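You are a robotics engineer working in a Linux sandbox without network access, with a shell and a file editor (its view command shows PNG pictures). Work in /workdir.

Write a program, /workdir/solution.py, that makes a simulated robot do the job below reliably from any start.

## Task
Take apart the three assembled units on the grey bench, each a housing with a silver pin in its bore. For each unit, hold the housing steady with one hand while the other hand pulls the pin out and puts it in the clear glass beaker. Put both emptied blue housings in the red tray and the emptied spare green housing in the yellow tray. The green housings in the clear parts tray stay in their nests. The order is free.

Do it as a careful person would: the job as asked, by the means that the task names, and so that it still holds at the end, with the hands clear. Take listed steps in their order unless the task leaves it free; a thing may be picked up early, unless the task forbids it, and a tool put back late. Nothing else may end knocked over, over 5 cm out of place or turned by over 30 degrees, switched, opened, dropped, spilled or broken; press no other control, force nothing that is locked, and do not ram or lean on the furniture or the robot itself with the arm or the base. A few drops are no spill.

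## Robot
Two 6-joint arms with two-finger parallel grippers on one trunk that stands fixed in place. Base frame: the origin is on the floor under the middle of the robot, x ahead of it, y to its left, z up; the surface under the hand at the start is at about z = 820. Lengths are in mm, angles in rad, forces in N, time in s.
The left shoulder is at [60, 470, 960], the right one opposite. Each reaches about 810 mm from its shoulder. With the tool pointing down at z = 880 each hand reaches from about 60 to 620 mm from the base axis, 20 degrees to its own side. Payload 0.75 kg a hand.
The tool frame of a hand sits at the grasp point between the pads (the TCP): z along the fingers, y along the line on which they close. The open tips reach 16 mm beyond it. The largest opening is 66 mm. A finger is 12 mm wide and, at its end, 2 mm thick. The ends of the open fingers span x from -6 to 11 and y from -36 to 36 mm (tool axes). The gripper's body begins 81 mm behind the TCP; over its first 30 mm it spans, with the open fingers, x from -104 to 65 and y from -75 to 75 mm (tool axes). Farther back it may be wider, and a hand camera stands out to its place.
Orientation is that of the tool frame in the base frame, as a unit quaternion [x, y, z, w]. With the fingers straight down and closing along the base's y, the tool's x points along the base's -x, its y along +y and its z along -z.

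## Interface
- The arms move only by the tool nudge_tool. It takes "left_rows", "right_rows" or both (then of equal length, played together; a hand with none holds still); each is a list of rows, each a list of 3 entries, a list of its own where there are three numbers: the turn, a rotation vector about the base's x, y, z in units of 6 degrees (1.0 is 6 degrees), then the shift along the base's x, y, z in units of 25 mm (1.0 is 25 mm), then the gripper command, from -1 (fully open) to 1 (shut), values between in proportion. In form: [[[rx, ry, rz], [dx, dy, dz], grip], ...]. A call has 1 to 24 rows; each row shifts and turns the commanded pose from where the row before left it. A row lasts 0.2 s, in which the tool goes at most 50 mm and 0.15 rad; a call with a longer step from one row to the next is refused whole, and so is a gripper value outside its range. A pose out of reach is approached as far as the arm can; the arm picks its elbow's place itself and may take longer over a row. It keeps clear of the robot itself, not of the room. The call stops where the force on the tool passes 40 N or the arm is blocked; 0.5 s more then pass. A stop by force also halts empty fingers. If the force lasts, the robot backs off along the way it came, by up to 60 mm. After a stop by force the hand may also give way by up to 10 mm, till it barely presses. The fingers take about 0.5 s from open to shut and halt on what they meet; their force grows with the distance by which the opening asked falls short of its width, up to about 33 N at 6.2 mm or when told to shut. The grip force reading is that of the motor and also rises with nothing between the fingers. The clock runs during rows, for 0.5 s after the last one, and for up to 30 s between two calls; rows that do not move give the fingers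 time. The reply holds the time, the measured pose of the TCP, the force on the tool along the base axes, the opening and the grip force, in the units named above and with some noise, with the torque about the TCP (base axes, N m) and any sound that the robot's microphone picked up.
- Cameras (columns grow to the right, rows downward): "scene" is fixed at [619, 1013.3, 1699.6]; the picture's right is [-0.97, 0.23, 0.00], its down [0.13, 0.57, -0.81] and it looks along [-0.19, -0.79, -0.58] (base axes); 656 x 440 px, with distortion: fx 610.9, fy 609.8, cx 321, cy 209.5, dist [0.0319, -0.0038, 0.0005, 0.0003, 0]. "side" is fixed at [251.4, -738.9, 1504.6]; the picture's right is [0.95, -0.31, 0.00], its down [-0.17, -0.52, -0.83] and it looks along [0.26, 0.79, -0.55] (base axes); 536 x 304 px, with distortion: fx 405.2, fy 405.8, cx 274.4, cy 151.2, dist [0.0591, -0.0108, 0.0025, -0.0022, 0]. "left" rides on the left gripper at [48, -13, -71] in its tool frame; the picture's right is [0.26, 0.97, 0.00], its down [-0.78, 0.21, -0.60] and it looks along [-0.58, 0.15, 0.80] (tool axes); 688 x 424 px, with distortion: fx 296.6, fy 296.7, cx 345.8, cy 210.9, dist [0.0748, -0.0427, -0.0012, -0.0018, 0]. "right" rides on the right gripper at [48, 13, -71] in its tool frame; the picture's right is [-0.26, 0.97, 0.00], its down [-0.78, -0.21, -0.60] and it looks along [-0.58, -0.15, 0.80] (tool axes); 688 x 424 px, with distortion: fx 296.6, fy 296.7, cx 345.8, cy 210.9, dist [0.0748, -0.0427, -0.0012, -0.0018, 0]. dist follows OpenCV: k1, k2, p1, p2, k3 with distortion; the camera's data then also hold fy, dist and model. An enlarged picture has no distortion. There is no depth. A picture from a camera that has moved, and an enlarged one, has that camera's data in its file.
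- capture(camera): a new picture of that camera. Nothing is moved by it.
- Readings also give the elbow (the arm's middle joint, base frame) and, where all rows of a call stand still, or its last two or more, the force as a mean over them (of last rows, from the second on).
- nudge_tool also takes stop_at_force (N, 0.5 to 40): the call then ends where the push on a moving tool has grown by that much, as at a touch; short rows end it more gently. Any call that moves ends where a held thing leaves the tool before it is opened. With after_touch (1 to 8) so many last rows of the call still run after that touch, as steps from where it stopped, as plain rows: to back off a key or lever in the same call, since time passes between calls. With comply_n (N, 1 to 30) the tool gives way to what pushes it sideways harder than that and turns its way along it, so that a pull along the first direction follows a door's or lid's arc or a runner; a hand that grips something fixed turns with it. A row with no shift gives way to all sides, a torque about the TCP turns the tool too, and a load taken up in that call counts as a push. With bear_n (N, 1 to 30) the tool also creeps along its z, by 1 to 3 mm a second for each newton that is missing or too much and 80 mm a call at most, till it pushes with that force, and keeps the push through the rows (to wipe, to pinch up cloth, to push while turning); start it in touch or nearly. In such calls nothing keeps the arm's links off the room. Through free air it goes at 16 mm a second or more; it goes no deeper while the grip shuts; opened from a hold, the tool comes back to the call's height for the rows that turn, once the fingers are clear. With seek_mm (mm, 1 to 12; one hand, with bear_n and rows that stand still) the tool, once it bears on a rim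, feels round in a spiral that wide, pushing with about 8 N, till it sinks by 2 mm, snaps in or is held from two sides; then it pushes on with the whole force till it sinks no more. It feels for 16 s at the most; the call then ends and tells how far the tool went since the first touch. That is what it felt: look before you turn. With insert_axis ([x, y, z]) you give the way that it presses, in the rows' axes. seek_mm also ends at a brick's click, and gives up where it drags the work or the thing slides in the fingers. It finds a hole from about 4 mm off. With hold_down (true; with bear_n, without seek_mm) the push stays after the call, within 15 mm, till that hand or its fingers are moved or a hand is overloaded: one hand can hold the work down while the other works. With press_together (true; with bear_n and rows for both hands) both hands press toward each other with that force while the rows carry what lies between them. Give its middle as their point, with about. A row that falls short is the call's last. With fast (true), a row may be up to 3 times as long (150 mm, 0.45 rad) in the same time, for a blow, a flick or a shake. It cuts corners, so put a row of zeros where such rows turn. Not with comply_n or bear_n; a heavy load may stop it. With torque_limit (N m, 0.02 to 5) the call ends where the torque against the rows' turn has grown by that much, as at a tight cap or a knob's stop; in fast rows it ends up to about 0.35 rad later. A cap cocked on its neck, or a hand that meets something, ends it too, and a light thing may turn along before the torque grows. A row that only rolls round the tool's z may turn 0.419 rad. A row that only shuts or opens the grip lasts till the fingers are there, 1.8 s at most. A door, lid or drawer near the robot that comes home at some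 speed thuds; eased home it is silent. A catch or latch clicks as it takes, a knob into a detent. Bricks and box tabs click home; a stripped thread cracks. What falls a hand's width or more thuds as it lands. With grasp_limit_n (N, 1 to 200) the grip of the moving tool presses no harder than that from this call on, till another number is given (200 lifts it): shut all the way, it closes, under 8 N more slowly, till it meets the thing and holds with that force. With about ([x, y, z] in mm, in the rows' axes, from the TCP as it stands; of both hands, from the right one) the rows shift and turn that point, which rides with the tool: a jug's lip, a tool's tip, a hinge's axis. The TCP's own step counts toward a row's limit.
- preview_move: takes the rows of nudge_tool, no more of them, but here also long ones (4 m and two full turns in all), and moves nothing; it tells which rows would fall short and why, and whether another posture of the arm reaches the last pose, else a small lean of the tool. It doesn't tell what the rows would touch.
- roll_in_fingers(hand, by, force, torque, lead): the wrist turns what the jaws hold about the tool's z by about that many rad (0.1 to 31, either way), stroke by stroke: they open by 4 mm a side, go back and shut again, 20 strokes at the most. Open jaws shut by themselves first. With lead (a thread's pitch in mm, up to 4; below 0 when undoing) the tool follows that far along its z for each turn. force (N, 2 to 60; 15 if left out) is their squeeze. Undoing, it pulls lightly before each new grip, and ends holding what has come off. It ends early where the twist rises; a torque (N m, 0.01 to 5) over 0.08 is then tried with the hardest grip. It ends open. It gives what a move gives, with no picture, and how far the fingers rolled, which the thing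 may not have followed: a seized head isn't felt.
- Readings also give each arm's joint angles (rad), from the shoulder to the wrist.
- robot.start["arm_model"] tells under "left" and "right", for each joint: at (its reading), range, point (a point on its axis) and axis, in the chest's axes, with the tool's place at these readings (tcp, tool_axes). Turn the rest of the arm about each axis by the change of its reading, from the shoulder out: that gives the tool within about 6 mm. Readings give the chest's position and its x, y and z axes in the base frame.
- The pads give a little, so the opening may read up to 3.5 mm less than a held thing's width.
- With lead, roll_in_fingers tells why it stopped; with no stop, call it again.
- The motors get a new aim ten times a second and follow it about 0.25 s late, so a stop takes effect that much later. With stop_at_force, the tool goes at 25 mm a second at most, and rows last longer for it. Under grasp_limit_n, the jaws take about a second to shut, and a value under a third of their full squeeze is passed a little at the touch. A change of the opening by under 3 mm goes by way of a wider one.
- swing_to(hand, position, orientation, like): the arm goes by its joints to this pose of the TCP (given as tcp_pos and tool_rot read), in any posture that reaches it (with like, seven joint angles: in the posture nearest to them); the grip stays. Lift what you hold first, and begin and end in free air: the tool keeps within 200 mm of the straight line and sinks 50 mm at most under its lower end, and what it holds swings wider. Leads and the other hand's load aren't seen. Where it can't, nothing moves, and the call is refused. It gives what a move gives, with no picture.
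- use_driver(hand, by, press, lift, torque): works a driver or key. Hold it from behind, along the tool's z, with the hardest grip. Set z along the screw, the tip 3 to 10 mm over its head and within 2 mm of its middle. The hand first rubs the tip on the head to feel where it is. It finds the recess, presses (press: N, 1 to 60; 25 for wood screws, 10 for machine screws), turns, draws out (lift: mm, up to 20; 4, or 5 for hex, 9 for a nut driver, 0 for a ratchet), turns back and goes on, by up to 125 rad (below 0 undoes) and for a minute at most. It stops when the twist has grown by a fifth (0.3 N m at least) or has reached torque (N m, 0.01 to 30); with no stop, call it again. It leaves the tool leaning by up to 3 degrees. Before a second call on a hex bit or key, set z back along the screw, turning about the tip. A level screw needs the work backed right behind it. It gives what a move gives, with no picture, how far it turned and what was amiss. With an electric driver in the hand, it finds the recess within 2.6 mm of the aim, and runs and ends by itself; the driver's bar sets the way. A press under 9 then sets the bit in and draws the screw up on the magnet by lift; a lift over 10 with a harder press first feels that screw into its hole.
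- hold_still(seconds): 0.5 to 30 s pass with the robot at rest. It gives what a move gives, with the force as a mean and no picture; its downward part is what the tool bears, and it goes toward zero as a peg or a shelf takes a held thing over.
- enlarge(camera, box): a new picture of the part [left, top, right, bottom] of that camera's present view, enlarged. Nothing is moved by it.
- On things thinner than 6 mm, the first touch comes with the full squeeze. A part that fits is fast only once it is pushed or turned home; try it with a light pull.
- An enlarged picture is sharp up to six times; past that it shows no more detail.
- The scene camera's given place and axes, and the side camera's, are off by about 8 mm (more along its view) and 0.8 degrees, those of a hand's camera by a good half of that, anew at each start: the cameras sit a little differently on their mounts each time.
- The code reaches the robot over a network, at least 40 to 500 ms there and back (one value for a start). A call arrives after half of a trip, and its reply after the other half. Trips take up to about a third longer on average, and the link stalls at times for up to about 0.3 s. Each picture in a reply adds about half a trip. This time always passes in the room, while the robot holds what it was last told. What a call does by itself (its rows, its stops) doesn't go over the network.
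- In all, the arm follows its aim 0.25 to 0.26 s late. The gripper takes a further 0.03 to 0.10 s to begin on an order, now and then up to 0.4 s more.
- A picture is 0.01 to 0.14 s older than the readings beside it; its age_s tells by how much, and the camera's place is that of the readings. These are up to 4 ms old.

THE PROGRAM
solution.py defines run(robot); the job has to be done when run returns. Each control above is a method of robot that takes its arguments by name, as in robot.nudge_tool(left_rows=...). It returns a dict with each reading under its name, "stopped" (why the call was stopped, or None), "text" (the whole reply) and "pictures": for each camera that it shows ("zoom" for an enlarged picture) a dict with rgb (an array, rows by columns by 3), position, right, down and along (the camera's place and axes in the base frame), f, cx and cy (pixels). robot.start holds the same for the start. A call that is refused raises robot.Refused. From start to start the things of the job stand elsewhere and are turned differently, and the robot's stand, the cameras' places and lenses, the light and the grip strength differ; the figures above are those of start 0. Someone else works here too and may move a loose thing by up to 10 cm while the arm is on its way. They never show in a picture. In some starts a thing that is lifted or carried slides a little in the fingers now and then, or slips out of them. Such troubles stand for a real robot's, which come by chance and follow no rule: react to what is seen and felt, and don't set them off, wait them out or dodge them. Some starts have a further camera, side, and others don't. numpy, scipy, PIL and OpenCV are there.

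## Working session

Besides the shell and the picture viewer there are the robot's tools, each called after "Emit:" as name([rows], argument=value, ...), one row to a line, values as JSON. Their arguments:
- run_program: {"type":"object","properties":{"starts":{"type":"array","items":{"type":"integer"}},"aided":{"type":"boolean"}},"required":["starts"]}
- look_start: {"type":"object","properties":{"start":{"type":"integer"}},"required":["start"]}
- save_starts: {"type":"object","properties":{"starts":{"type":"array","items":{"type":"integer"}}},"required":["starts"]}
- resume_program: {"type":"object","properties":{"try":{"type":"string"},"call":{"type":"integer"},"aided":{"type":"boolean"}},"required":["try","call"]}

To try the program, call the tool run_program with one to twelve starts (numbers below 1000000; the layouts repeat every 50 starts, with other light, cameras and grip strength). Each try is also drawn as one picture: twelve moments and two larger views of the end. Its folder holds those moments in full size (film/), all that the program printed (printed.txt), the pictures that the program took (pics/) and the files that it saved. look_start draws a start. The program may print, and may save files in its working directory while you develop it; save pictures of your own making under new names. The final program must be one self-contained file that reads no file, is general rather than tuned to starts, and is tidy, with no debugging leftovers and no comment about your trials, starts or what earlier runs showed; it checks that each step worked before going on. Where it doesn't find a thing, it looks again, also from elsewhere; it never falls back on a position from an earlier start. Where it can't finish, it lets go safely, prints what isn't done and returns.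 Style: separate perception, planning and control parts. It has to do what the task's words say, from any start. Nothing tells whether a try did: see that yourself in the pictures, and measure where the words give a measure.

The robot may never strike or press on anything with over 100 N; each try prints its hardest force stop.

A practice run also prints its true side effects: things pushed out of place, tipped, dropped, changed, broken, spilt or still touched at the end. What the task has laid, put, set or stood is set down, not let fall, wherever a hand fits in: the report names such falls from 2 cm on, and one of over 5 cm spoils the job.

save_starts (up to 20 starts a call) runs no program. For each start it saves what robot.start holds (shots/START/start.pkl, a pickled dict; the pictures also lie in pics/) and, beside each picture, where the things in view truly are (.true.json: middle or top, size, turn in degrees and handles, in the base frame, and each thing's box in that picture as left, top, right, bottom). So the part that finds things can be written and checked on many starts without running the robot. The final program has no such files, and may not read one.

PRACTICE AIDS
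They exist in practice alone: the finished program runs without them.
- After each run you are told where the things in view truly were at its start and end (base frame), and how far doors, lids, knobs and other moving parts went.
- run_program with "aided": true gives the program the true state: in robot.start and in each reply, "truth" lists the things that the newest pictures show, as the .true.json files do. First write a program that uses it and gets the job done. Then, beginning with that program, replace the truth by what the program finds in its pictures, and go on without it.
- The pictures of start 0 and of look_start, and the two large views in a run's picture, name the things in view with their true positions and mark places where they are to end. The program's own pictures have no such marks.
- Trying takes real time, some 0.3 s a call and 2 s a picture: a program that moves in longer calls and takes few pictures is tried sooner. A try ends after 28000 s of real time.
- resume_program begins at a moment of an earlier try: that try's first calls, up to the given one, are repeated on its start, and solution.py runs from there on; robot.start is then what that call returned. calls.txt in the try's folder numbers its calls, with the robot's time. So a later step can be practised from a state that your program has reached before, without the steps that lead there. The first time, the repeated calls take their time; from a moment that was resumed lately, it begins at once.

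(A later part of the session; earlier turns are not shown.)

```bash
cd /workdir; cat src/e_plan.py
```

```text
# ======================================================================================
# Planning: room to move
# ======================================================================================

LOWEST_JOINTS = np.array([-170.0, -90.0, 14.0, -168.0, 8.0, -172.0])
HIGHEST_JOINTS = np.array([170.0, 80.5, 163.0, 168.0, 124.0, 172.0])
CLUTTER_HEIGHT = 68.0  # of the switch boxes and plugs that stand beside the trays
BARE_AHEAD, BARE_ASIDE = 125.0, 255.0  # how far from the units' middle the bench is free of them
EXTENT = {"blue": (29, 24, 57), "green": (29, 24, 48), "beaker": (40, 40, 95),
          "red": (63, 95, 35), "yellow": (63, 95, 35)}
TRAVEL_GAP = 22.0


def skin(corners, spacing):
    """Points spread over the surface of a convex part."""
    points = []
    for first, second, third in corners[ConvexHull(corners).simplices]:
        count = int(max(length(second - first), length(third - first), length(third - second)) / spacing * 1.5) + 1
        points += [first + (i * (second - first) + j * (third - first)) / count
                   for i in range(count + 1) for j in range(count + 1 - i)]
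    points = np.vstack([corners, points])
    return points[np.unique(np.round(points / spacing), axis=0, return_index=True)[1]]


@functools.lru_cache(maxsize=None)
def hand_skin(side):
    """Surface points of a shut hand in the tool frame, and which way each moves as it opens."""
    def finger(sign, *sections):
        return np.vstack([box(xs, sign * np.array(ys), [z]) for z, xs, ys in sections])

    end, middle = (TIPS[2], (-1.3, 8.7), (0, 1.7)), (-30, (-18, 19), (4, 24))
    root, foot = (-48, (-26, 30), (6, 26)), (-72, (-17, 23), (6, 26))
    outer_camera = ((-36, -113), (-36, -132), (-68, -135), (-106, -121), (-106, -114), (-96, -93), (-55, -110))
    body = [box((-17, 23), (-75, 75), (-70, -96)),
            np.vstack([box((-22, 26), (-75, 75), (-93, -98)), box((-30, 36), (-30, 30), (-93, -98))]),
            box((-38, 16), (-20, 20), (-82, -135)),
            box((-22, 22), (-28, 28), (-130, -215)),
            box((20, 65), np.array([-11, 11]) - 15 * side, (-67, -89)),
            np.vstack([box([x], (-22, 22), [z]) for x, z in outer_camera])]
    parts = [(skin(part, 9.0), 0) for part in body]
    for sign in (-1, 1):
        parts += [(skin(finger(sign, end, middle), 3.5), sign), (skin(finger(sign, middle, root, foot), 8.0), sign)]
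    return (np.vstack([points for points, _ in parts]),
            np.concatenate([np.full(len(points), sign) for points, sign in parts]))


def hand_points(arm, opening):
    points, signs = hand_skin(arm.side)
    return points + np.outer(signs, [0, opening / 2, 0])


FOREARM_SKIN = np.vstack([circle(30.0, z, 10) for z in np.arange(0, FOREARM + 30, 20)])
HOUSING_SKIN = {colour: np.vstack([skin(part, 6.0) for part in SOLIDS[colour]]) for colour in TRAY_FOR}
PIN_SKIN = {colour: skin(PIN_SOLID[colour], 6.0) for colour in TRAY_FOR}


@dataclass(eq=False)
class Load:
    """What a hand carries, at `grip` in its tool frame: a housing, or else the pin of one of this colour."""
    colour: str
    grip: Pose
    housing: Thing = None

    @property
    def skin(self):
        return self.grip.place((HOUSING_SKIN if self.housing else PIN_SKIN)[self.colour])

    @property
    def width(self):
        return 2 * (BOSS_RADIUS[self.colour] if self.housing else PIN_RADIUS)


def arm_cloud(arm, posture, opening):
    """The hand and forearm, ready for distance queries."""
    forearm = arm.linkage.forearm(posture + arm.errors[:6]).place(FOREARM_SKIN)
    return cKDTree(np.vstack([arm.pose_at(posture).place(hand_points(arm, opening)), forearm]))


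def rectangle_gap(points, size_x, size_y, radius):
    over = np.abs(points[:, :2]) - [size_x / 2 - radius, size_y / 2 - radius]
    return np.hypot(*np.maximum(over, 0).T) + np.minimum(over.max(1), 0) - radius


def thing_gap(thing, points):
    """The least distance of points, given in a thing's frame, from its walls and top."""
    def prism(sideways, top):
        above = points[:, 2] - top
        return (np.hypot(np.maximum(sideways, 0), np.maximum(above, 0))
                + np.minimum(np.maximum(sideways, above), 0)).min()

    radius = np.hypot(points[:, 0], points[:, 1])
    if thing.kind == "beaker":
        return prism(np.maximum(BEAKER_BORE - radius, radius - BEAKER_SPOUT), BEAKER_HEIGHT + 1)
    if thing.kind not in TRAY_FOR:
        inset = TRAY_TAPER * np.clip(1 - points[:, 2] / TRAY_HEIGHT, 0, 1) + 1
        return prism(np.abs(rectangle_gap(points, TRAY_WIDTH, TRAY_LENGTH, 12) + inset) - 1.5, TRAY_HEIGHT)
    return min(prism(rectangle_gap(points, FLANGE_LENGTH, FLANGE_WIDTH, 8), FLANGE_HEIGHT),
               prism(radius - BOSS_RADIUS[thing.kind], BOSS_HEIGHT[thing.kind]),
               prism(radius - PIN_RADIUS, PIN_LENGTH[thing.kind] * thing.with_pin))


def allowed(posture, spare=4.0):
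    return bool(np.all(posture > LOWEST_JOINTS + spare) and np.all(posture < HIGHEST_JOINTS - spare / 2))


def strain(posture):
    """Grows as the elbow or the wrist comes close to straight, where the arm is hard to steer."""
    return max(0, 38 - posture[2]) / 10 + max(0, 28 - posture[4]) / 10 + abs(posture[3]) / 200


def straight(arm, poses, step=12.0):
    """The postures that take the fingertips along straight lines from the first pose to the last."""
    postures = []
    for start, end in zip(poses, poses[1:]):
        tips = start.place(TIPS)
        shift, rotation = end.place(TIPS) - tips, turn_between(start.R, end.R)
        count = int(max(length(shift), 3 * length(rotation)) / step) + 1
        postures += [arm.posture_for(start.turned(share * rotation, tips).shifted(share * shift))
                     for share in np.arange(1, count + 1) / count]
    return postures


class Room:
    """The space that one arm has among the things and, if asked, beside the other arm."""

    def __init__(self, world, arm, without=(), beside_other=False):
        self.arm, self.row = arm, world.row
        self.things = [(thing, thing.footing) for thing in world.things
                       if thing not in without and not thing.carried]
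        self.trays = [tray.footing for tray in world.all_of(*TRAY_FOR.values())]
        other = world.other(arm)
        self.partner = arm_cloud(other, other.posture, other.opening) if beside_other else None

    def gap(self, pose, opening, load=None, airborne=False):
        """The hand's clearance, up to 30. Unless airborne, its fingertips and load may be on the bench."""
        own = hand_points(self.arm, opening)
        points = pose.place(own if load is None else np.vstack([own, load]))
        heights = points[:, 2] if airborne else points[:len(own)][own[:, 2] < -25, 2]
        gaps = [30.0, heights.min() - BENCH]
        if self.partner is not None:
            gaps.append(self.partner.query(points, distance_upper_bound=30)[0].min())
        low = points[points[:, 2] < BENCH + BEAKER_HEIGHT + 30]
        for thing, footing in self.things:
            local = footing.local(low)
            close = (np.abs(local) < np.add(EXTENT[thing.kind], 30)).all(1)
            if close.any():
                gaps.append(thing_gap(thing, local[close]))
        return min(min(gaps), self.clutter_gap(low))

    def clutter_gap(self, points):
        """Away from the units and outside the trays, the bench is not known to be bare."""
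        ahead, aside = (points[:, :2] - self.row).T
        points = points[(ahead > BARE_AHEAD) & (np.abs(aside) > BARE_ASIDE)]
        for tray in self.trays if len(points) else ():
            points = points[rectangle_gap(tray.local(points), TRAY_WIDTH, TRAY_LENGTH, 12) > 15]
        return points[:, 2].min(initial=np.inf) - BENCH - CLUTTER_HEIGHT

    def effort(self, poses):
        """The arm's strain in these poses; infinite if one of them is out of reach."""
        postures = [self.arm.posture_for(pose) for pose in poses]
        return max(map(strain, postures)) if all(map(allowed, postures)) else np.inf

    def cost(self, poses, opening, least, load=None):
        """The strain and risk of a straight path; infinite if out of reach or with less than the least gap."""
        if self.effort(poses) == np.inf or self.gap(poses[-1], opening, load) < least:
            return np.inf
        postures = [self.arm.posture_for(poses[0])] + straight(self.arm, poses, 20.0)
        if not all(map(allowed, postures)) or np.abs(np.diff(postures, axis=0)).max() > 35:
            return np.inf
        narrowest = np.inf
        for posture in postures[::-1]:
            narrowest = min(narrowest, self.gap(self.arm.pose_at(posture), opening, load))
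            if narrowest < least:
                return np.inf
        return max(map(strain, postures)) + max(0, least + 8 - narrowest) / 4


def parked(arm):
    """A posture in which the arm hides nothing and is in nobody's way."""
    return np.array([-55.0 * arm.side, -20.0, 108.0, 0.0, 85.0, 0.0])


def route(world, arm, goal):
    """Postures that take the arm through free air to a goal posture."""
    room = Room(world, arm, beside_other=True)
    load = arm.load.skin if arm.load else None

    def gap(posture):
        return room.gap(arm.pose_at(posture), arm.opening, load, airborne=True)

    def between(start, end):
        points = [arm.pose_at(posture).p for posture in np.linspace(start, end, 6)]
        distance = np.linalg.norm(np.diff(points, axis=0), axis=1).sum()
        return list(np.linspace(start, end, int(max(distance / 28, np.abs(end - start).max() / 5)) + 2)[1:])

    def raised(posture, angle):
        return [posture - [0, angle, 0, 0, 0, 0]] if angle else []

    needed = min(TRAVEL_GAP, gap(arm.posture) - 2, gap(goal) - 2)
    best = (-np.inf, None)
    for detour in ([], [parked(arm)]):
        for first, last in ((0, 0), (0, 8), (8, 0), (8, 8), (16, 16), (26, 26)):
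            stops = [arm.posture] + raised(arm.posture, first) + detour + raised(goal, last) + [goal]
            postures = [posture for pair in zip(stops, stops[1:]) for posture in between(*pair)]
            narrowest = min(map(gap, postures))
            if narrowest >= needed:
                return postures
            best = max(best, (narrowest, postures), key=lambda option: option[0])
    if best[0] < min(6.0, needed - 4):
        raise Setback(f"the {arm.name} arm has no free way")
    return best[1]


# ======================================================================================
# Planning: grips and placements
# ======================================================================================

FLANGE_GRIP, FLANGE_TILT = 15.5, 46.0  # how far before the bore the holder's fingertips stay; its lean
PIN_GRIP = 9.0  # how far below its top a pin is gripped
PIN_TILTS = (42, 47, 52, 57, 62)  # a steeper hand would meet the holder
PIN_OPENING, BOSS_OPENING, RELEASE_OPENING = 46.0, 58.0, 29.5
PULL = 14.0  # how far a pin's foot is lifted above the bore
SPOTS, SPOT_RADIUS, PIN_LEAN = (0, 120, -120), 18.5, 8.0  # the pins' places, seen from the beaker's axis


@dataclass(eq=False)
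class Reach:
    """An arm's way to a thing: tool poses in the frame of the thing's footing. The hand looks from the
    first stop, works at the last, and leaves by way of the exits."""
    arm: Arm
    stops: list
    opening: float
    cost: float
    exits: tuple = ()


def cheapest(options, work_out):
    """The cheapest result of work_out(*details) over (bound, *details); no result costs less than its bound."""
    best = None
    for bound, *details in sorted(options, key=lambda option: option[0]):
        if bound == np.inf or (best and bound > best.cost - 0.15):
            break
        result = work_out(*details)
        if result and result.cost < (best.cost if best else np.inf):
            best = result
    return best


def hand_pose(point, heading, tilt, at=PADS):
    """The tool with its point `at` on a world point and its fingers leaning toward a heading."""
    axes = turn([0, 0, heading]) @ turn([0, 180 - tilt, 0])
    return Pose(point - axes @ at, axes)


def holding_upright(grip, point, heading):
    """The tool that faces a heading and has what it holds at `grip` upright on a point."""
    held = grip.inverse()
    return standing(*point[:2], heading + 90 - bearing(held.R[:, 1]), point[2]) @ held


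def headings(arm, point, widest, step):
    """Headings round the one straight away from the shoulder."""
    return bearing(point - arm.linkage.shoulder) + np.arange(-widest, widest + 1, step)


def approach(room, footing, grasp, opening, extra=0.0, least=6.0):
    """A reach that ends in a grasp pose and starts where the hand's camera shows the thing."""
    ahead = grasp.R[:, 2]
    near = grasp.shifted(12 * UP - 22 * ahead)
    cost = room.cost([near, grasp], opening, least)
    for lean, back, up in ((16, 70, 25), (16, 40, 65), (6, 85, 20), (6, 20, 80)) if cost < np.inf else ():
        hover = grasp.turned(lean * grasp.R[:, 1], grasp.place(TIPS)).shifted(up * UP - back * ahead)
        if room.cost([hover, near], opening, least + 3) < np.inf:
            return Reach(room.arm, [footing.inverse() @ pose for pose in (hover, near, grasp)], opening, cost + extra)
    return None


def plan_hold(world, arm, unit, footing):
    """The way to pinch one end of the flange, which leaves the pin free for the other hand."""
    room = Room(world, arm, [unit])
    options = []
    for end, skew in itertools.product((0, 180), (0, -7, 7, -13, 13)):
        heading = footing.yaw + end
        if abs(wrap(heading + 90 * arm.side)) < 75:
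            tips = footing.p - FLANGE_GRIP * along(heading) + (FLANGE_HEIGHT + 3.5) * UP
            grasp = hand_pose(tips, heading + skew, FLANGE_TILT, TIPS)
            options.append((room.effort([grasp]) + (skew / 10) ** 2, grasp, (skew / 10) ** 2))
    return cheapest(options, lambda grasp, extra: approach(room, footing, grasp, FULL_OPENING, extra))


def plan_pull(world, arm, unit, footing, hold, tilt_costs):
    """The way to grip the pin near its top and lift it clear of the bore, beside the holder."""
    room = Room(world, arm, [unit])
    holder = arm_cloud(hold.arm, hold.arm.posture_for(footing @ hold.stops[-1]), FLANGE_WIDTH)
    hand = hand_points(arm, PIN_OPENING)
    point = footing.p + (PIN_LENGTH[unit.kind] - PIN_GRIP) * UP

    def crowding(poses):
        gap = min(holder.query(pose.place(hand), distance_upper_bound=21)[0].min() for pose in poses)
        return max(0, 20 - gap) / 3 if gap > 11 else np.inf

    def work_out(grasp, exits, tilt):
        leaving = room.cost([grasp] + exits, 2 * PIN_RADIUS, 6.0, grasp.local(footing.place(PIN_SKIN[unit.kind])))
        reach = approach(room, footing, grasp, PIN_OPENING) if leaving < np.inf else None
        if reach:
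            reach.cost = (max(reach.cost, leaving) + tilt_costs[tilt]
                          + crowding([footing @ pose for pose in reach.stops] + exits))
            reach.exits = [footing.inverse() @ pose for pose in exits]
        return reach

    options = []
    for tilt, heading in itertools.product(tilt_costs, headings(arm, point, 48, 12)):
        grasp = hand_pose(point, heading, tilt)
        lifted = grasp.shifted((BOSS_HEIGHT[unit.kind] + PULL) * UP)
        exits = [lifted, lifted.shifted(35 * UP - 30 * along(heading))]
        effort = room.effort([grasp] + exits)
        if effort < np.inf:
            options.append((effort + tilt_costs[tilt] + crowding([grasp]), grasp, exits, tilt))
    return cheapest(options, work_out)


def plan_drop(world, arm, colour, grip, spots, beside_other=False):
    """The way that lowers a pin, held at `grip` in the tool frame, deepest into the beaker.

    The pin leans inward as it is let go: its inner edge lands first and the wall steadies it.
    """
    beaker = world.the("beaker")
    centre = standing(*beaker.pose.p[:2])
    room = Room(world, arm, [beaker], beside_other)
    pin = grip.place(PIN_SKIN[colour])
    fingers = hand_points(arm, RELEASE_OPENING)
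    fingers = fingers[fingers[:, 2] > -60]

    def on_spot(spot, heading):
        foot = centre.p + SPOT_RADIUS * along(spot)
        return holding_upright(grip, foot, heading).turned(PIN_LEAN * along(spot - 90), foot)

    def over_rim(heading, lean):
        upright = holding_upright(grip, centre.p + (BEAKER_HEIGHT + 15) * UP, heading)
        return upright.turned(-lean * upright.R[:, 1], upright.place(PADS))

    def work_out(spot, heading, foot, lean, extra):
        above, down = over_rim(heading, lean), on_spot(spot, heading).shifted(foot * UP)
        inside = down.shifted(max(8, 68 - foot) * UP - 4 * along(spot))
        stops = [above.shifted(8 * UP - 60 * along(heading)), above, inside, down]
        cost = room.cost(stops, RELEASE_OPENING, 10.0, pin) + extra
        return Reach(arm, [centre.inverse() @ pose for pose in stops], RELEASE_OPENING, cost)

    options = []
    for spot, heading in itertools.product(spots, headings(arm, centre.p, 48, 12)):
        effort = room.effort([on_spot(spot, heading).shifted(68 * UP)])
        if effort == np.inf:
            continue
        points, foot = centre.local(on_spot(spot, heading).place(fingers)), 80.0
        while foot > BEAKER_FLOOR + 2 and thing_gap(beaker, points + (foot - 2) * UP) > 2.5:
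            foot -= 2
        for lean in (0, 6, 12):
            extra = foot / 5 + lean / 8
            options.append((max(effort, room.effort([over_rim(heading, lean)])) + extra,
                            spot, heading, foot, lean, extra))
    return cheapest(options, work_out)


def boss_grasps(arm, housing, tilts):
    point = housing.footing.p + (FLANGE_HEIGHT + 10) * UP
    return [(hand_pose(point, heading, tilt), tilt) for tilt in tilts for heading in headings(arm, point, 60, 20)]


@dataclass(eq=False)
class Parting:
    """How a unit is taken apart; if there is a slide, it first takes the unit to the footing."""
    unit: Thing
    footing: Pose
    hold: Reach
    pull: Reach
    cost: float
    slide: Reach = None


class PartingPlanner:
    """Chooses the next unit, which hand holds it and which pulls, and where to slide it if need be."""

    def __init__(self, world, spots):
        self.world = world
        self.units = [unit for unit in world.all_of(*TRAY_FOR) if unit.with_pin]
        self.tilt_costs = {}
        for colour, arm in itertools.product({unit.kind for unit in self.units}, world.arms.values()):
            drops = {tilt: plan_drop(world, arm, colour,
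                                     hand_pose((PIN_LENGTH[colour] - PIN_GRIP) * UP, 0, tilt).inverse(),
                                     spots) for tilt in PIN_TILTS}
            self.tilt_costs[colour, arm] = {tilt: drop.cost for tilt, drop in drops.items() if drop}

    def next(self):
        in_place = [(0, unit, unit.footing) for unit in self.units]
        return cheapest(in_place, self.at) or self.after_slide()

    def at(self, unit, footing):
        def with_puller(puller):
            hold = plan_hold(self.world, self.world.other(puller), unit, footing)
            pull = hold and plan_pull(self.world, puller, unit, footing, hold, self.tilt_costs[unit.kind, puller])
            return pull and Parting(unit, footing, hold, pull, hold.cost + pull.cost)

        return cheapest([(min(self.tilt_costs[unit.kind, arm].values(), default=np.inf), arm)
                         for arm in self.world.arms.values()], with_puller)

    def after_slide(self):
        def work_out(unit, goal, effort):
            parting = self.at(unit, goal) if self.free_to_slide(unit, goal) else None
            if parting:
                parting.slide, parting.cost = self.slide_grip(unit, goal), parting.cost + effort
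            return parting if parting and parting.slide else None

        options = []
        for unit in self.units:
            start, square = unit.footing, wrap(90 - unit.footing.yaw, 180)
            least = min(min(self.tilt_costs[unit.kind, arm].values(), default=np.inf) for arm in self.world.arms.values())
            for dx, dy, twist in itertools.product((0, -22, -44, 30), (0, -35, 35, -70, 70, -120, 120, -180, 180),
                                                   (square, square - 25, square + 25)):
                effort = length([dx, dy, twist]) / 40
                if start.p[0] + dx > self.world.row[0] - 50:
                    goal = standing(start.p[0] + dx, start.p[1] + dy, start.yaw + twist)
                    options.append((least + 2.5 + effort, unit, goal, effort))
        return cheapest(options, work_out)

    def free_to_slide(self, unit, goal):
        change = unit.footing.change_to(goal)
        points = np.vstack([unit.footing.varied(share * change).place(HOUSING_SKIN[unit.kind][::3])
                            for share in np.linspace(0.2, 1, 9)])
        return all(thing_gap(thing, thing.footing.local(points)) > 10
                   for thing in self.world.things if thing is not unit)

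    def slide_grip(self, unit, goal):
        start = unit.footing

        def work_out(room, grasp):
            reach = approach(room, start, grasp, BOSS_OPENING)
            if reach:
                reach.cost += room.cost([grasp] + [goal @ pose for pose in reach.stops[::-1]], BOSS_OPENING, 6.0)
            return reach

        rooms = [Room(self.world, arm, [unit]) for arm in self.world.arms.values()]
        return cheapest([(room.effort([grasp]) + room.effort([goal @ start.inverse() @ grasp]), room, grasp)
                         for room in rooms for grasp, _ in boss_grasps(room.arm, unit, (15, 30))], work_out)


def plan_set_down(world, arm, housing, grip):
    """The way that sets a housing, held at `grip` in the tool frame, on the floor of its tray."""
    tray = world.the(TRAY_FOR[housing.kind])
    footing = tray.footing
    room = Room(world, arm, [housing])
    load, opening = grip.place(HOUSING_SKIN[housing.kind]), 2 * BOSS_RADIUS[housing.kind] + 12
    more_to_come = any(not lies_in(other, tray) for other in world.all_of(housing.kind) if other is not housing)

    def work_out(stops):
        return Reach(arm, [footing.inverse() @ pose for pose in stops], opening, room.cost(stops, opening, 5.0, load))

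    options = []
    for x, y in itertools.product((0, -14, 14), (-46, 46) if more_to_come else (0, -25, 25, -48, 48)):
        spot = footing.place([x, y, TRAY_FLOOR])
        for heading in headings(arm, spot, 60, 20):
            down = holding_upright(grip, spot, heading)
            stops = [down.shifted((TRAY_HEIGHT + 35) * UP - 25 * along(heading)), down.shifted((TRAY_HEIGHT + 12) * UP), down]
            options.append((room.effort(stops), stops))
    return cheapest(options, work_out)


def plan_pick_up(world, housing):
    """The grip on an empty housing's boss from which its tray can be reached best."""
    tray = world.the(TRAY_FOR[housing.kind])
    for arm in sorted(world.arms.values(), key=lambda arm: length(tray.pose.p - arm.linkage.shoulder)):
        room = Room(world, arm, [housing])

        @functools.lru_cache(maxsize=None)
        def placing_cost(tilt):
            placing = plan_set_down(world, arm, housing, hand_pose((FLANGE_HEIGHT + 10) * UP, 0, tilt).inverse())
            return placing.cost if placing else np.inf

        def work_out(grasp):
            pick = approach(room, housing.footing, grasp, BOSS_OPENING)
            placing = pick and plan_set_down(world, arm, housing, pick.stops[-1].inverse())
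            return placing and Reach(arm, pick.stops, pick.opening, pick.cost + placing.cost)

        best = cheapest([(room.effort([grasp]) + placing_cost(tilt) + 0.3, grasp)
                         for grasp, tilt in boss_grasps(arm, housing, (12, 22, 31, 39))], work_out)
        if best:
            return best
    return None


def lies_in(housing, tray):
    return rectangle_gap(tray.footing.local([housing.pose.p]), TRAY_WIDTH, TRAY_LENGTH, 12)[0] < -15
```

```bash
cd /workdir; cat src/f_drive.py src/g_task.py src/z_dev.py; cat dev/mk.sh dev/tr.sh
```

```text
# ======================================================================================
# Control: single motions
# ======================================================================================

ROW_SHIFT, ROW_TURN, ROWS_PER_CALL = 25.0, 6.0, 24  # a row's units, and the most rows in a call
LONGEST_SHIFT, LONGEST_TURN = 45.0, 7.5


def half_play(posture):
    """How far a joint's aim runs ahead of it while it turns; friction grows with its load."""
    lever = UPPER_ARM * abs(np.sin(np.radians(posture[1])))
    return np.array([0.11, 0.62 + 0.0027 * lever, 0.42, 0.17, 0.25, 0.17])


class Driver:
    """Moves the arms and takes pictures, and keeps the world up to date with both."""

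    def __init__(self, robot, world):
        self.robot, self.world = robot, world
        self.grip = dict.fromkeys(SIDES, -1.0)
        self.lead = {name: np.zeros(6) for name in SIDES}  # of each joint's aim over the joint
        self.trail = {name: [] for name in SIDES}  # the poses by which a hand came in among the things
        self.read(robot.start)
        self.stated_mount = {}
        for name, arm in world.arms.items():
            camera = View(robot.start["pictures"][name], arm).stated
            arm.mount = self.stated_mount[name] = arm.pose.inverse() @ camera

    def read(self, reply):
        for name, arm in self.world.arms.items():
            tool = Pose(np.array(reply[name + "_tcp_pos"], float),
                        Rotation.from_quat(reply[name + "_tool_rot"]).as_matrix())
            self.world.arm_moved(arm, arm.linkage.posture(tool))
            arm.opening = reply[name + "_grip_width"]
        return reply

    def send(self, arm, changes):
        """Play changes (turn, shift) of the arm's aim."""
        rows = []
        for change in changes:
            parts = int(max(length(change[:3]) / LONGEST_TURN, length(change[3:]) / LONGEST_SHIFT)) + 1
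            row = [(change[:3] / parts / ROW_TURN).tolist(), (change[3:] / parts / ROW_SHIFT).tolist()]
            rows += [row + [self.grip[arm.name]]] * parts
        for first in range(0, len(rows), ROWS_PER_CALL):
            try:
                reply = self.read(self.robot.nudge_tool(**{arm.name + "_rows": rows[first:first + ROWS_PER_CALL]}))
            except self.robot.Refused as refusal:
                raise Setback(f"the {arm.name} arm refused a move: {refusal}") from refusal
            if reply["stopped"]:
                self.lead[arm.name] = np.zeros(6)
                raise Setback(f"the {arm.name} arm was {reply['stopped']}")

    def run(self, arm, postures):
        """Pass through postures, taking up each joint's play where it changes direction."""
        start = previous = arm.posture
        lead = self.lead[arm.name]
        aims = [arm.linkage.tool(start + lead)]
        for posture in postures:
            play = half_play(posture)
            lead = np.clip(lead + 15 * (posture - previous), np.minimum(-play, lead), np.maximum(play, lead))
            aims.append(arm.linkage.tool(posture + lead))
            previous = posture
        self.send(arm, [first.change_to(second) for first, second in zip(aims, aims[1:])])
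        stuck = np.abs(arm.posture - start) < np.maximum(0.15, 0.3 * np.abs(previous - start))
        self.lead[arm.name] = np.where(stuck, lead + previous - arm.posture, np.clip(lead, -play, play))

    def settle(self, arm, pose, within):
        """Close the gap that friction has left; return what remains of it at the fingertips."""
        for attempt in range(6):
            miss = length(arm.pose.place(TIPS) - pose.place(TIPS))
            if attempt == 5 or (miss < within and length(turn_between(arm.pose.R, pose.R)) < within):
                break
            self.run(arm, straight(arm, [arm.pose, pose]))
        return miss

    def go(self, arm, poses, within=None, step=12.0):
        """Move the tool along straight lines through these poses."""
        postures = straight(arm, [arm.pose] + list(poses), step)
        if not all(allowed(posture, spare=0) for posture in postures):
            raise Setback(f"the {arm.name} arm cannot follow its path")
        self.run(arm, postures)
        if within and self.settle(arm, poses[-1], within) > within + 4:
            raise Setback(f"the {arm.name} hand did not get to its place")

    def advance(self, arm, pose, within=None, step=8.0):
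        """Go in among the things, and remember the way back."""
        self.trail[arm.name].append(arm.pose)
        self.go(arm, [pose], within, step)

    def retreat(self, arm):
        trail, self.trail[arm.name] = self.trail[arm.name], []
        if trail:
            self.run(arm, straight(arm, [arm.pose] + trail[::-1], 10.0))

    def touch_down(self, arm, depth):
        """Lower the hand onto what is less than this depth below, then stop pressing on it."""
        self.go(arm, [arm.pose.shifted(-depth * UP)], step=4.0)
        aim, self.lead[arm.name] = arm.posture + self.lead[arm.name], np.zeros(6)
        self.send(arm, [arm.linkage.tool(aim).change_to(arm.linkage.tool(arm.posture))])

    def aim_opening(self, arm, opening):
        """Set the opening that the fingers take during the next move."""
        self.grip[arm.name] = 1 - 2 * opening / FULL_OPENING

    def set_opening(self, arm, opening):
        """Open or shut the fingers; return the width at which they came to rest."""
        self.aim_opening(arm, opening)
        self.send(arm, [np.zeros(6)])
        return arm.opening

    def picture(self, name):
        """A new view from a hand's camera or a fixed one."""
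        picture = self.robot.capture(camera=name)["pictures"][name]
        if name not in SIDES:
            return View(picture, self.world.cameras[name])
        arm = self.world.arms[name]
        view = View(picture, arm)
        view.posture = arm.linkage.posture(view.stated @ self.stated_mount[name].inverse())
        self.lead[name] -= view.posture - arm.posture
        self.world.arm_moved(arm, view.posture)
        return view

    def close_up(self, name, point, reach):
        """An enlarged view from a fixed camera of what lies within reach of a point."""
        camera = self.world.cameras[name]
        size = camera.overview.size
        half = size / size[1] * min(reach * camera.overview.scale_at(point), size[1] / 2)
        middle = np.clip(camera.overview.pixels(point), half, size - half)
        reply = self.robot.enlarge(camera=name, box=[int(value) for value in np.r_[middle - half, middle + half]])
        return View(reply["pictures"]["zoom"], camera)

    def look(self, name):
        view = self.picture(name)
        self.world.observe(view)
        return view


# ======================================================================================
# Control: the steps of the job
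# ======================================================================================

# The left hand's fingertips, heading and tilt for looking round; the right hand mirrors them.
LOOKOUTS = (((330, 120, 1000), -20, 0), ((330, -20, 990), -65, 20), ((380, 260, 990), -85, 25))
MOST_SETBACKS = 12


def grips(arm, width):
    """Whether the fingers rest on something this wide; their pads give a little."""
    return width - 4.5 < arm.opening < width + 3


class Job:
    def __init__(self, robot):
        self.world = World(robot.start)
        self.driver = Driver(robot, self.world)
        self.arms = list(self.world.arms.values())
        self.free_spots = list(SPOTS)

    # ---- Getting about and looking ----

    def travel(self, arm, pose):
        self.driver.run(arm, route(self.world, arm, arm.posture_for(pose)))

    def park(self, arm):
        self.driver.retreat(arm)
        if np.abs(arm.posture - parked(arm)).max() > 8:
            self.driver.run(arm, route(self.world, arm, parked(arm)))

    def look_round(self, arm):
        self.park(self.world.other(arm))
        views = []
        for tips, heading, tilt in LOOKOUTS:
            self.travel(arm, hand_pose(np.multiply(tips, [1, arm.side, 1]), heading * arm.side, tilt, TIPS))
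            views.append(self.driver.picture(arm.name))
        self.park(arm)
        return views

    def survey(self, first=False):
        """Look at the bench with all cameras; the first survey also measures the hand cameras' mounts."""
        world = self.world
        own_views = {arm: self.look_round(arm) for arm in self.arms if not arm.load}
        views = [self.driver.look(name) for name in world.cameras]
        for arm, own in own_views.items():
            if first:
                arm.mount, _ = fit_mount(own, arm.mount)
            present = arm.posture
            for view in own:
                world.arm_moved(arm, view.posture)
                world.observe(view)
            world.arm_moved(arm, present)
            views += own
        world.find_beaker(views)

    def take_stock(self):
        """Notice what has been moved; the glass is hard to find, so it may take a survey."""
        for arm in self.arms:
            self.park(arm)
        views = [self.driver.look(name) for name in self.world.cameras]
        if self.world.the("beaker").seen_in not in views:
            self.survey()

    def confirm(self, arm, thing, planned, closely=True):
        """Look at a thing with a hand's camera; it must still be where the plan has it."""
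        view = self.driver.look(arm.name)
        change = planned.change_to(thing.footing)
        if (thing.measured_in if closely else thing.seen_in) is not view:
            raise Setback(f"the {arm.name} hand's camera does not show the {thing.kind} thing")
        if length(change[3:]) > 14 or length(change[:3]) > 8:
            raise Setback(f"the {thing.kind} thing has been moved")

    # ---- Gripping and letting go ----

    def reach_for(self, reach, thing, held=False):
        arm, planned = reach.arm, thing.footing
        hover, near, grasp = reach.stops
        self.driver.aim_opening(arm, reach.opening)
        self.travel(arm, planned @ hover)
        self.confirm(arm, thing, planned)
        self.driver.advance(arm, thing.footing @ near, within=3.0, step=12.0)
        if held:
            self.driver.look(arm.name)
        else:
            self.confirm(arm, thing, planned, closely=False)
        self.driver.advance(arm, thing.footing @ grasp, within=1.5)

    def shut_on(self, arm, width, what):
        self.driver.set_opening(arm, 0)
        if not grips(arm, width):
            raise Setback(f"the {arm.name} hand missed the {what}")

    def let_go(self, arm):
        """Open a hand that carries nothing, and take it out the way it came."""
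        if not arm.load and self.driver.grip[arm.name] == 1:
            self.driver.set_opening(arm, min(FULL_OPENING, max(arm.opening + 20, PIN_OPENING)))
        self.driver.retreat(arm)

    def check_load(self, arm):
        if not grips(arm, arm.load.width):
            load, arm.load = arm.load, None
            if load.housing:
                load.housing.carried = False
            raise Setback(f"the {arm.name} hand lost its load")

    # ---- Taking a unit apart ----

    def slide(self, parting):
        unit, arm = parting.unit, parting.slide.arm
        self.reach_for(parting.slide, unit)
        self.shut_on(arm, 2 * BOSS_RADIUS[unit.kind], "housing")
        grip = arm.pose.inverse() @ unit.footing
        try:
            self.driver.go(arm, [parting.footing @ grip.inverse()], within=2.0, step=6.0)
        finally:
            slid = arm.pose @ grip
            self.world.put(unit, standing(*slid.p[:2], slid.yaw), NUDGED)
            self.driver.trail[arm.name] = [unit.footing @ stop for stop in parting.slide.stops[:-1]]
        self.let_go(arm)
        self.driver.look(arm.name)

    def hold(self, reach, unit):
        self.reach_for(reach, unit)
        self.driver.touch_down(reach.arm, 4.5)
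        self.world.estimator.loosen(unit, NUDGED)
        self.shut_on(reach.arm, FLANGE_WIDTH, "flange")

    def pull(self, reach, unit):
        arm = reach.arm
        self.reach_for(reach, unit, held=True)
        self.shut_on(arm, 2 * PIN_RADIUS, "pin")
        grasp, lifted, away = (unit.footing @ pose for pose in [reach.stops[-1]] + reach.exits)
        self.driver.go(arm, [arm.pose.shifted(lifted.p - grasp.p)], step=5.0)
        unit.with_pin, arm.load = False, Load(unit.kind, reach.stops[-1].inverse())
        self.driver.trail[arm.name] = [away]
        self.driver.retreat(arm)
        self.check_load(arm)

    def drop(self, reach):
        arm, beaker = reach.arm, self.world.the("beaker")
        look, above, inside, down = reach.stops
        planned = beaker.footing

        def centre():
            return standing(*beaker.pose.p[:2])

        self.travel(arm, centre() @ look)
        self.check_load(arm)
        self.confirm(arm, beaker, planned)
        self.driver.advance(arm, centre() @ above, within=3.0, step=12.0)
        self.driver.look(arm.name)
        self.driver.advance(arm, centre() @ inside, within=2.5)
        self.driver.advance(arm, centre() @ down, within=1.5)
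        self.check_load(arm)
        self.driver.set_opening(arm, reach.opening)
        spot, arm.load = bearing((down @ arm.load.grip).p), None
        self.free_spots.remove(min(self.free_spots, key=lambda free: abs(wrap(free - spot))))
        self.world.estimator.loosen(beaker, JOLTED)
        self.driver.retreat(arm)
        self.driver.look(arm.name)

    def take_apart(self):
        parting = PartingPlanner(self.world, self.free_spots).next()
        if not parting:
            raise Setback("no unit can be reached with both hands")
        if parting.slide:
            self.slide(parting)
            return
        holder, puller = parting.hold.arm, parting.pull.arm
        self.hold(parting.hold, parting.unit)
        self.pull(parting.pull, parting.unit)
        dropping = plan_drop(self.world, puller, puller.load.colour, puller.load.grip, self.free_spots, True)
        if dropping:
            self.drop(dropping)
        self.park(puller)
        self.let_go(holder)
        self.driver.look(holder.name)

    # ---- Clearing a housing away ----

    def pick_up(self, housing):
        pick = plan_pick_up(self.world, housing)
        if not pick:
            raise Setback(f"a {housing.kind} housing cannot be taken to its tray")
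        arm = pick.arm
        self.reach_for(pick, housing)
        self.shut_on(arm, 2 * BOSS_RADIUS[housing.kind], "housing")
        housing.carried, arm.load = True, Load(housing.kind, pick.stops[-1].inverse(), housing)
        self.driver.trail[arm.name] = [arm.pose.shifted(65 * UP)]
        self.driver.retreat(arm)
        self.check_load(arm)
        self.set_down(arm)

    def set_down(self, arm):
        housing, tray = arm.load.housing, self.world.the(TRAY_FOR[arm.load.colour])
        placing, planned = plan_set_down(self.world, arm, housing, arm.load.grip), tray.footing
        if not placing:
            raise Setback(f"the {arm.name} hand cannot reach the {tray.kind} tray")
        look, above, down = placing.stops
        self.travel(arm, planned @ look)
        self.check_load(arm)
        self.confirm(arm, tray, planned, closely=False)
        self.driver.advance(arm, tray.footing @ above, step=12.0)
        self.driver.advance(arm, tray.footing @ down, within=1.5)
        self.check_load(arm)
        self.driver.set_opening(arm, placing.opening)
        laid, housing.carried, arm.load = arm.pose @ arm.load.grip, False, None
        self.world.put(housing, standing(*laid.p[:2], laid.yaw, tray.pose.p[2] + TRAY_FLOOR), NUDGED)
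        self.driver.retreat(arm)
        self.driver.look(arm.name)

    # ---- The whole job ----

    def next_step(self):
        """Do the most pressing thing that is left; False if there is none."""
        world = self.world
        housings = world.all_of(*TRAY_FOR)
        loaded = [arm for arm in self.arms if arm.load]
        empty = [housing for housing in housings
                 if not housing.with_pin and not lies_in(housing, world.the(TRAY_FOR[housing.kind]))]
        if loaded and loaded[0].load.housing:
            self.set_down(loaded[0])
        elif loaded:
            arm = loaded[0]
            dropping = plan_drop(world, arm, arm.load.colour, arm.load.grip, self.free_spots)
            if not dropping:
                raise Setback(f"the {arm.name} hand cannot reach the beaker")
            self.drop(dropping)
        elif empty:
            self.pick_up(empty[0])
        elif any(housing.with_pin for housing in housings):
            self.take_apart()
        else:
            return False
        return True

    def work(self):
        self.survey(first=True)
        self.world.row = np.mean([unit.pose.p[:2] for unit in self.world.all_of(*TRAY_FOR)], 0)
        setbacks = 0
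        while setbacks < MOST_SETBACKS:
            try:
                if not self.next_step():
                    break
            except Setback:
                setbacks += 4
                for arm in sorted(self.arms, key=lambda arm: -arm.pose.p[2]):
                    self.let_go(arm)
                    self.park(arm)
            self.take_stock()
        self.driver.close_up("scene", self.world.the("beaker").pose.p + 60 * UP, 90)


def run(robot):
    Job(robot).work()


# ---------------- development only ----------------
import pickle, time, traceback
np.set_printoptions(precision=1, suppress=True, linewidth=220)
KIND = {'bearing housing': 'blue', 'spare bearing housing': 'green', 'reject tray': 'red', 'hold tray': 'yellow', 'lab beaker': 'beaker'}
LOG = []
LINES = []
def say(*a):
    LINES.append(f'[{len(LOG)}] ' + ' '.join(str(x) for x in a))
    if VERBOSE: print(LINES[-1], flush=True)
VERBOSE = False
class Tap:
    def __init__(s, robot):
        s.r = robot; s.start = robot.start; s.Refused = robot.Refused
    def __getattr__(s, name):
        def call(**kw):
            try: r = getattr(s.r, name)(**kw)
            except s.Refused as e:
                LOG.append((name, kw, str(e))); say('REFUSED', e); raise
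            e = dict(r); e['pictures'] = {k: dict(p, rgb=cv2.imencode('.png', np.asarray(p['rgb'], np.uint8))[1]) for k, p in r.get('pictures', {}).items()} if name in ('capture', 'enlarge') else {}
            LOG.append((name, kw, e))
            if r.get('stopped'): say('STOP', r['stopped'])
            elif any(w in r.get('text', '') for w in ('sound', 'thud', 'click', 'heard')): say('SOUND', [l for l in r['text'].split('\n') if any(w in l for w in ('sound', 'thud', 'click', 'heard'))])
            return r
        return call
def truth_now():
    for name, kw, e in LOG[::-1]:
        if isinstance(e, dict) and e.get('truth'): return e['truth']
    return []
def vs_truth(thing):
    c = [t for t in truth_now() if KIND.get(t['name']) == thing.kind]
    if not c: return ''
    t = min(c, key=lambda t: length(np.array(t['centre'][:2]) - thing.pose.p[:2]))
    d = thing.pose.p[:2] - t['centre'][:2]
    return f"d{d} y{wrap(thing.pose.yaw - t['yaw'], 180):.0f}" if thing.kind != 'beaker' else f'd{d}'
def wrapm(cls, name, after=None, before=None):
    f = getattr(cls, name)
    def g(*a, **k):
        if before: before(*a, **k)
        r = f(*a, **k)
        if after: after(r, *a, **k)
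        return r
    setattr(cls, name, g)
def camname(view): return getattr(view.camera, 'name', 'fixed')
SNAP = {}
def snap(w, v, *a):
    SNAP[v.index] = dict(things=[(t.kind, t.base.p, t.base.R, t.errors.copy(), t.with_pin, t.carried, w.estimator.slots[t]) for t in w.things], row=w.row,
        arms={n: (a.errors.copy(), a.mount.p, a.mount.R, a.posture.copy(), a.opening) for n, a in w.arms.items()},
        cams={n: c.errors.copy() for n, c in w.cameras.items()}, cov=w.estimator.covariance.astype(np.float64).copy())
wrapm(View, '__init__', after=lambda r, v, *a, **k: setattr(v, 'index', len(LOG)))
wrapm(World, 'observe', before=snap, after=lambda r, w, v: say('  see', camname(v), f'#{v.index}', ' | '.join(f'{t.kind}{"" if t.measured_in is v else "?"} {t.pose.p} {vs_truth(t)}' for t in w.things if t.seen_in is v)))
wrapm(World, 'find_beaker', after=lambda r, w, v: say('  beaker', [(t.pose.p, vs_truth(t)) for t in w.all_of('beaker')]))
wrapm(World, 'put', before=lambda w, t, p, s: say('  put', t.kind, t.pose.p, '->', p.p, round(p.yaw)))
_fit_mount = fit_mount
def fit_mount(views, nominal):
    m, share = _fit_mount(views, nominal); say('  mount', nominal.change_to(m), round(share, 2)); return m, share
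def _setback(s, msg):
    Exception.__init__(s, msg); say('SETBACK', msg)
Setback.__init__ = _setback
for _n in [n for n, f in vars(Job).items() if callable(f) and not n.startswith('_') and n not in ('travel', 'park', 'reach_for', 'confirm', 'check_load', 'shut_on', 'next_step', 'let_go', 'look_round')]:
    wrapm(Job, _n, before=lambda j, *a, _n=_n, **k: say(_n.upper(), *[getattr(x, 'name', None) or getattr(x, 'kind', None) or getattr(getattr(x, 'arm', None), 'name', '') for x in a], f'cpu {time.process_time():.0f}'))
wrapm(Driver, 'set_opening', after=lambda r, d, arm, o: say('  opening', arm.name, o, '->', r))
wrapm(Driver, 'settle', after=lambda r, d, arm, pose, w: say('  settle', arm.name, f'{r:.1f}', arm.pose.place(TIPS) - pose.place(TIPS), turn_between(pose.R, arm.pose.R)))
wrapm(Driver, 'touch_down', before=lambda d, arm, depth: say('  touch from', arm.pose.place(TIPS)), after=lambda r, d, arm, depth: say('  touch to', arm.pose.place(TIPS), 'F', LOG[-2][2][arm.name + '_wrist_force'], LOG[-1][2][arm.name + '_wrist_force']))
_run = run
def run(robot):
    try: _run(Tap(robot))
    except Exception: say('CRASH', traceback.format_exc()); print('CRASH')
    finally:
        if not VERBOSE:
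            T = truth_now(); B = [t for t in T if t['name'] == 'lab beaker']
            if B: print('PINS', [(np.subtract(t['centre'], B[0]['centre'][:2] + [820]).tolist(), t['tilt']) for t in T if 'pin' in t['name']])
            print([l for l in LINES if 'SETBACK' in l or 'SOUND' in l])
            start = dict(robot.start)
            pickle.dump((start, LOG, SNAP), open('log.pkl', 'wb')); open('trace.txt', 'w').write('\n'.join(LINES) + '\n')
#!/bin/bash
# mk.sh [final]
cd /workdir
if [ "$1" = final ]; then cat src/[a-y]_*.py > solution.py; else cat src/[a-z]_*.py > solution.py; fi
python -m py_compile solution.py && rm -rf __pycache__ && wc -l solution.py
#!/bin/bash
# tr.sh run [from] : short trace
awk -v f=${2:-0} '{n=substr($1,2)+0} n>=f || $1 !~ /^\[/' /workdir/runs/$1*/trace.txt | grep -v 'REACH_FOR\|CONFIRM\|~~~\|\^\^\|r = f(\|in g$' | sed -E 's/ \[[-0-9. ]+\] d\[/ [/g; s/  +/ /g; s/\[ /[/g' | cut -c1-${3:-170}
```

```bash
cd /workdir; cat dev/det.py dev/rep.py dev/show2.py dev/reobs.py dev/moves.py dev/t_plan.py; ls runs; ls runs/016_start3* ; cat runs/016_start3*/calls.txt | head -5
```

```text
exec(open('/workdir/dev/rep.py').read())
# det.py run from to
start,log,snap=load(sys.argv[1]); START[0]=start
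w=None
for i in range(int(sys.argv[2]),int(sys.argv[3])+1):
    n,k,e=log[i-1]
    j=max(j for j in snap if j<=i); w,_=restore(start,log,snap,j); w.observe.__func__; 
    s=f'{i} {n[:5]} '
    if n=='nudge_tool':
        c=list(k)[0].split('_')[0]; a=w.arms[c]; rows=k[c+'_rows']
        q=a.linkage.posture(Pose(np.array(e[c+'_tcp_pos']),Rotation.from_quat(e[c+'_tool_rot']).as_matrix())); P=a.pose_at(q)
        s+=f"{c[0]} n{len(rows)} cmd{np.sum([r[1] for r in rows],0)*25} tips{P.place(TIPS)} h{bearing(P.R[:,2]):.0f} t{np.degrees(np.arccos(-P.R[2,2])):.0f} roll{np.degrees(np.arcsin(P.R[2,1])):.0f} w{e[c+'_grip_width']} F{np.array(e[c+'_wrist_force'])}"
    for t in e.get('truth') or []:
        if any(x in t['name'] for x in sys.argv[4:]) and t['centre'][0]<740: s+=f" {t['name'].split()[-1]}{np.array(t['centre'],int)}t{t['tilt']}"
    print(s)
"""replay helpers: exec this after load"""
import glob,pickle,json,sys,time,os
exec(''.join(open(f).read() for f in sorted(glob.glob('/workdir/src/[a-z]_*.py'))))
VERBOSE=True
def load(run):
    d=glob.glob(f'/workdir/runs/{run}*')[0] if not os.path.isdir(run) else run
    r=pickle.load(open(d+'/log.pkl','rb'))
    return (list(r)+[{}])[:3]
def pic(e):
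    (k,p),=e['pictures'].items()
    return dict(p,rgb=cv2.imdecode(p['rgb'],1))
class Replay:
    """returns the logged replies in order; extra or missing moves are skipped over"""
    class Refused(Exception): pass
    def __init__(s,start,log): s.start=start; s.log=log; s.i=0
    def __getattr__(s,name):
        def call(**kw):
            if name in('capture','enlarge'):
                while s.log[s.i][0] not in('capture','enlarge'): s.i+=1
            elif s.i>=len(s.log) or s.log[s.i][0]!=name: return dict(s.log[s.i-1][2],stopped=None,pictures={})
            n,k,e=s.log[s.i]; s.i+=1
            return dict(e,pictures={k:dict(p,rgb=cv2.imdecode(p['rgb'],1)) for k,p in e['pictures'].items()})
        return call
def nominal(c):
    S=START[0]; return Pose(np.array(S[c+'_tcp_pos']),Rotation.from_quat(S[c+'_tool_rot']).as_matrix()).inverse()@View(S['pictures'][c],None).stated
START=[None]
def restore(start,log,snap,index):
    START[0]=start
    S=snap[index]; w=World(start)
    for kind,p,R,err,wp,car,slot in S['things']:
        t=w.add(kind,Pose(p,R)); t.errors=err.copy(); t.with_pin=wp; t.carried=car; w.estimator.slots[t]=slot
    for n,(err,mp,mR,post,op) in S['arms'].items():
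        a=w.arms[n]; a.errors=err.copy(); a.mount=Pose(mp,mR); a.posture=post; a.opening=op
    for n,e in S['cams'].items(): w.cameras[n].errors=e.copy()
    w.estimator.covariance=S['cov'].copy(); w.row=S['row']
    LOG[:]=log[:index]
    return w,view_at(w,log,index)
def view_at(w,log,index):
    name,kw,e=log[index-1]; c=kw['camera']
    if c in SIDES:
        a=w.arms[c]; v=View(pic(e),a); v.posture=a.linkage.posture(v.stated@nominal(c).inverse())
    else: v=View(pic(e),w.cameras[c])
    v.index=index; return v
def canvas(v,k=1): return cv2.resize(np.clip(v.image,0,255).astype(np.uint8)[...,::-1],None,fx=k,fy=k,interpolation=cv2.INTER_CUBIC).copy()
def poly(im,px,col,k=1,hull=True):
    px=px[(px>-3000).all(1)]
    if len(px)<3: return
    q=(((px+.5)*k-.5)*16).astype(np.int32)
    cv2.polylines(im,[cv2.convexHull(q) if hull else q],True,col,1,cv2.LINE_AA,4)
def overlay(w,v,k=1,im=None):
    im=canvas(v,k) if im is None else im
    for t in w.things:
        col=(255,0,255) if t.seen_in is v else (255,255,255)
        parts=[RIM,circle(BEAKER_RING,BEAKER_FLOOR)] if t.kind=='beaker' else SOLIDS[t.kind]+([PIN_SOLID[t.kind]] if t.with_pin else [])
        for part in parts: poly(im,v.pixels(t.pose.place(part)),col,k)
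    cv2.putText(im,str(v.index),(3,14),0,0.5,(0,255,255),1)
    return im
def mosaic(ims,n,out='/workdir/dev/m.png',sc=1):
    ims=[cv2.resize(i,None,fx=sc,fy=sc,interpolation=cv2.INTER_AREA) for i in ims]
    h=max(i.shape[0] for i in ims); w=max(i.shape[1] for i in ims)
    M=np.zeros((h*((len(ims)+n-1)//n),w*n,3),np.uint8)
    for k,i in enumerate(ims): M[k//n*h:k//n*h+i.shape[0],k%n*w:k%n*w+i.shape[1]]=i
    cv2.imwrite(out,M)
exec(open('/workdir/dev/rep.py').read())
# show2.py cols scale run:idx ...
ims=[]; cache={}
for a in sys.argv[3:]:
    r,idx=a.split(':')
    start,log,snap=load(r); START[0]=start
    for i in map(int,idx.split(',')):
        if i in snap:
            w,v=restore(start,log,snap,i); w.observe(v); ims.append(overlay(w,v))
        else:
            im=pic(log[i-1][2])['rgb'][...,::-1].copy(); cv2.putText(im,str(i),(3,14),0,0.5,(0,255,255),1); ims.append(im)
mosaic(ims,int(sys.argv[1]),sc=float(sys.argv[2]))
exec(open('/workdir/dev/rep.py').read())
start,log,snap=load(sys.argv[1]); START[0]=start
import re
for i in (map(int,sys.argv[2:]) if sys.argv[2:] else sorted(snap)):
    w,v=restore(start,log,snap,i); w.observe(v)
exec(open('/workdir/dev/rep.py').read())
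# moves.py run [name-part] : changes of the truth
start,log,snap=load(sys.argv[1]); last={}
for i,(n,k,e) in enumerate(log,1):
    if not isinstance(e,dict): continue
    for t in e.get('truth') or []:
        if 'centre' not in t or t['centre'][0]>740 or not any(x in t['name'] for x in (sys.argv[2:] or ['pin','housing','tray','beaker'])): continue
        key=(tuple(t['centre']),t.get('tilt'))
        if key not in last.setdefault(t['name'],set()):
            if i>1 and len(last[t['name']])>=(2 if t['name'] in('aluminium pin','bearing housing') else 1): print(i,n,t['name'],t['centre'],'yaw',t.get('yaw'),'tilt',t.get('tilt'),t.get('foot_top_z'))
            last[t['name']].add(key)
exec(open('/workdir/dev/load.py').read())
def desc(r,f): 
    g=f@r.stops[-1]; z=g.R[:,2]; return f'{r.arm.name[0].upper()} h{bearing(z):.0f} t{np.degrees(np.arccos(-z[2])):.0f} c{r.cost:.1f}'
for s in eval(sys.argv[1]):
    w=true_world(s); t0=time.time(); free=list(SPOTS); B=w.the('beaker').pose.p
    print(s,'beaker',B[:2],[int(length((B-a.linkage.shoulder)[:2])) for a in w.arms.values()],flush=True)
    sp=lambda c:free
    for it in range(3):
        pp=PartingPlanner(w,free); P=pp.next()
        if not P: print('   STUCK',[(u.kind,u.pose.p[:2]) for u in pp.units],[(k[0],k[1].name,list(v)) for k,v in pp.tilt_costs.items()]); break
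        u=P.unit; hold,pull=P.hold,P.pull
        if P.slide: print(f'   slide {u.kind} {u.pose.p[:2]} -> {P.footing.p[:2]} {P.footing.yaw:.0f} {desc(P.slide,u.footing)} {time.time()-t0:.0f}s'); w.put(u,P.footing,NUDGED)
        f=u.footing
        hold.arm.posture=hold.arm.posture_for(f@hold.stops[-1]); hold.arm.opening=48; g=pull.stops[-1].inverse()
        d2=plan_drop(w,pull.arm,u.kind,g,sp(u.kind),True)
        d=plan_drop(w,pull.arm,u.kind,g,sp(u.kind),False); u.with_pin=False; hold.arm.posture=parked(hold.arm)
        ft=(d.stops[-1]@g).p; spot=min(free,key=lambda k:abs(wrap(k-bearing(ft)))); free.remove(spot)
        line=f'   {u.kind:5s} {f.p[:2]} c{P.cost:.1f} hold {desc(hold,f)} | pull {desc(pull,f)} | drop {desc(d,standing(0,0))} spot {spot} foot {ft[2]:.0f} stay {d2 and round(d2.cost,1)} {time.time()-t0:.0f}s'
        pk=plan_pick_up(w,u)
        if not pk: print(line,' NO PICK'); w.things.remove(u); continue
        g=pk.stops[-1].inverse(); sd=plan_set_down(w,pk.arm,u,g); tf=w.the(TRAY_FOR[u.kind]).footing
        print(line,f'| pick {desc(pk,f)} set {desc(sd,tf)} {(sd.stops[-1]@g).p[:2]} {time.time()-t0:.0f}s',flush=True); w.put(u,tf@sd.stops[-1]@g,NUDGED)
003_start11
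004_start4
005_start11
006_start1
007_start12
008_start12
009_start12
009_start5
010_start0
010_start3
011_start0
012_start0
013_start0
014_start0
015_start0
016_start0
016_start1
016_start2
016_start3
calls.txt
film
film.png
log.pkl
pics
printed.txt
solution.py
trace.txt
1 4.5 s nudge_tool
2 6.4 s nudge_tool
3 6.5 s capture
4 9.1 s nudge_tool
5 9.2 s capture
```

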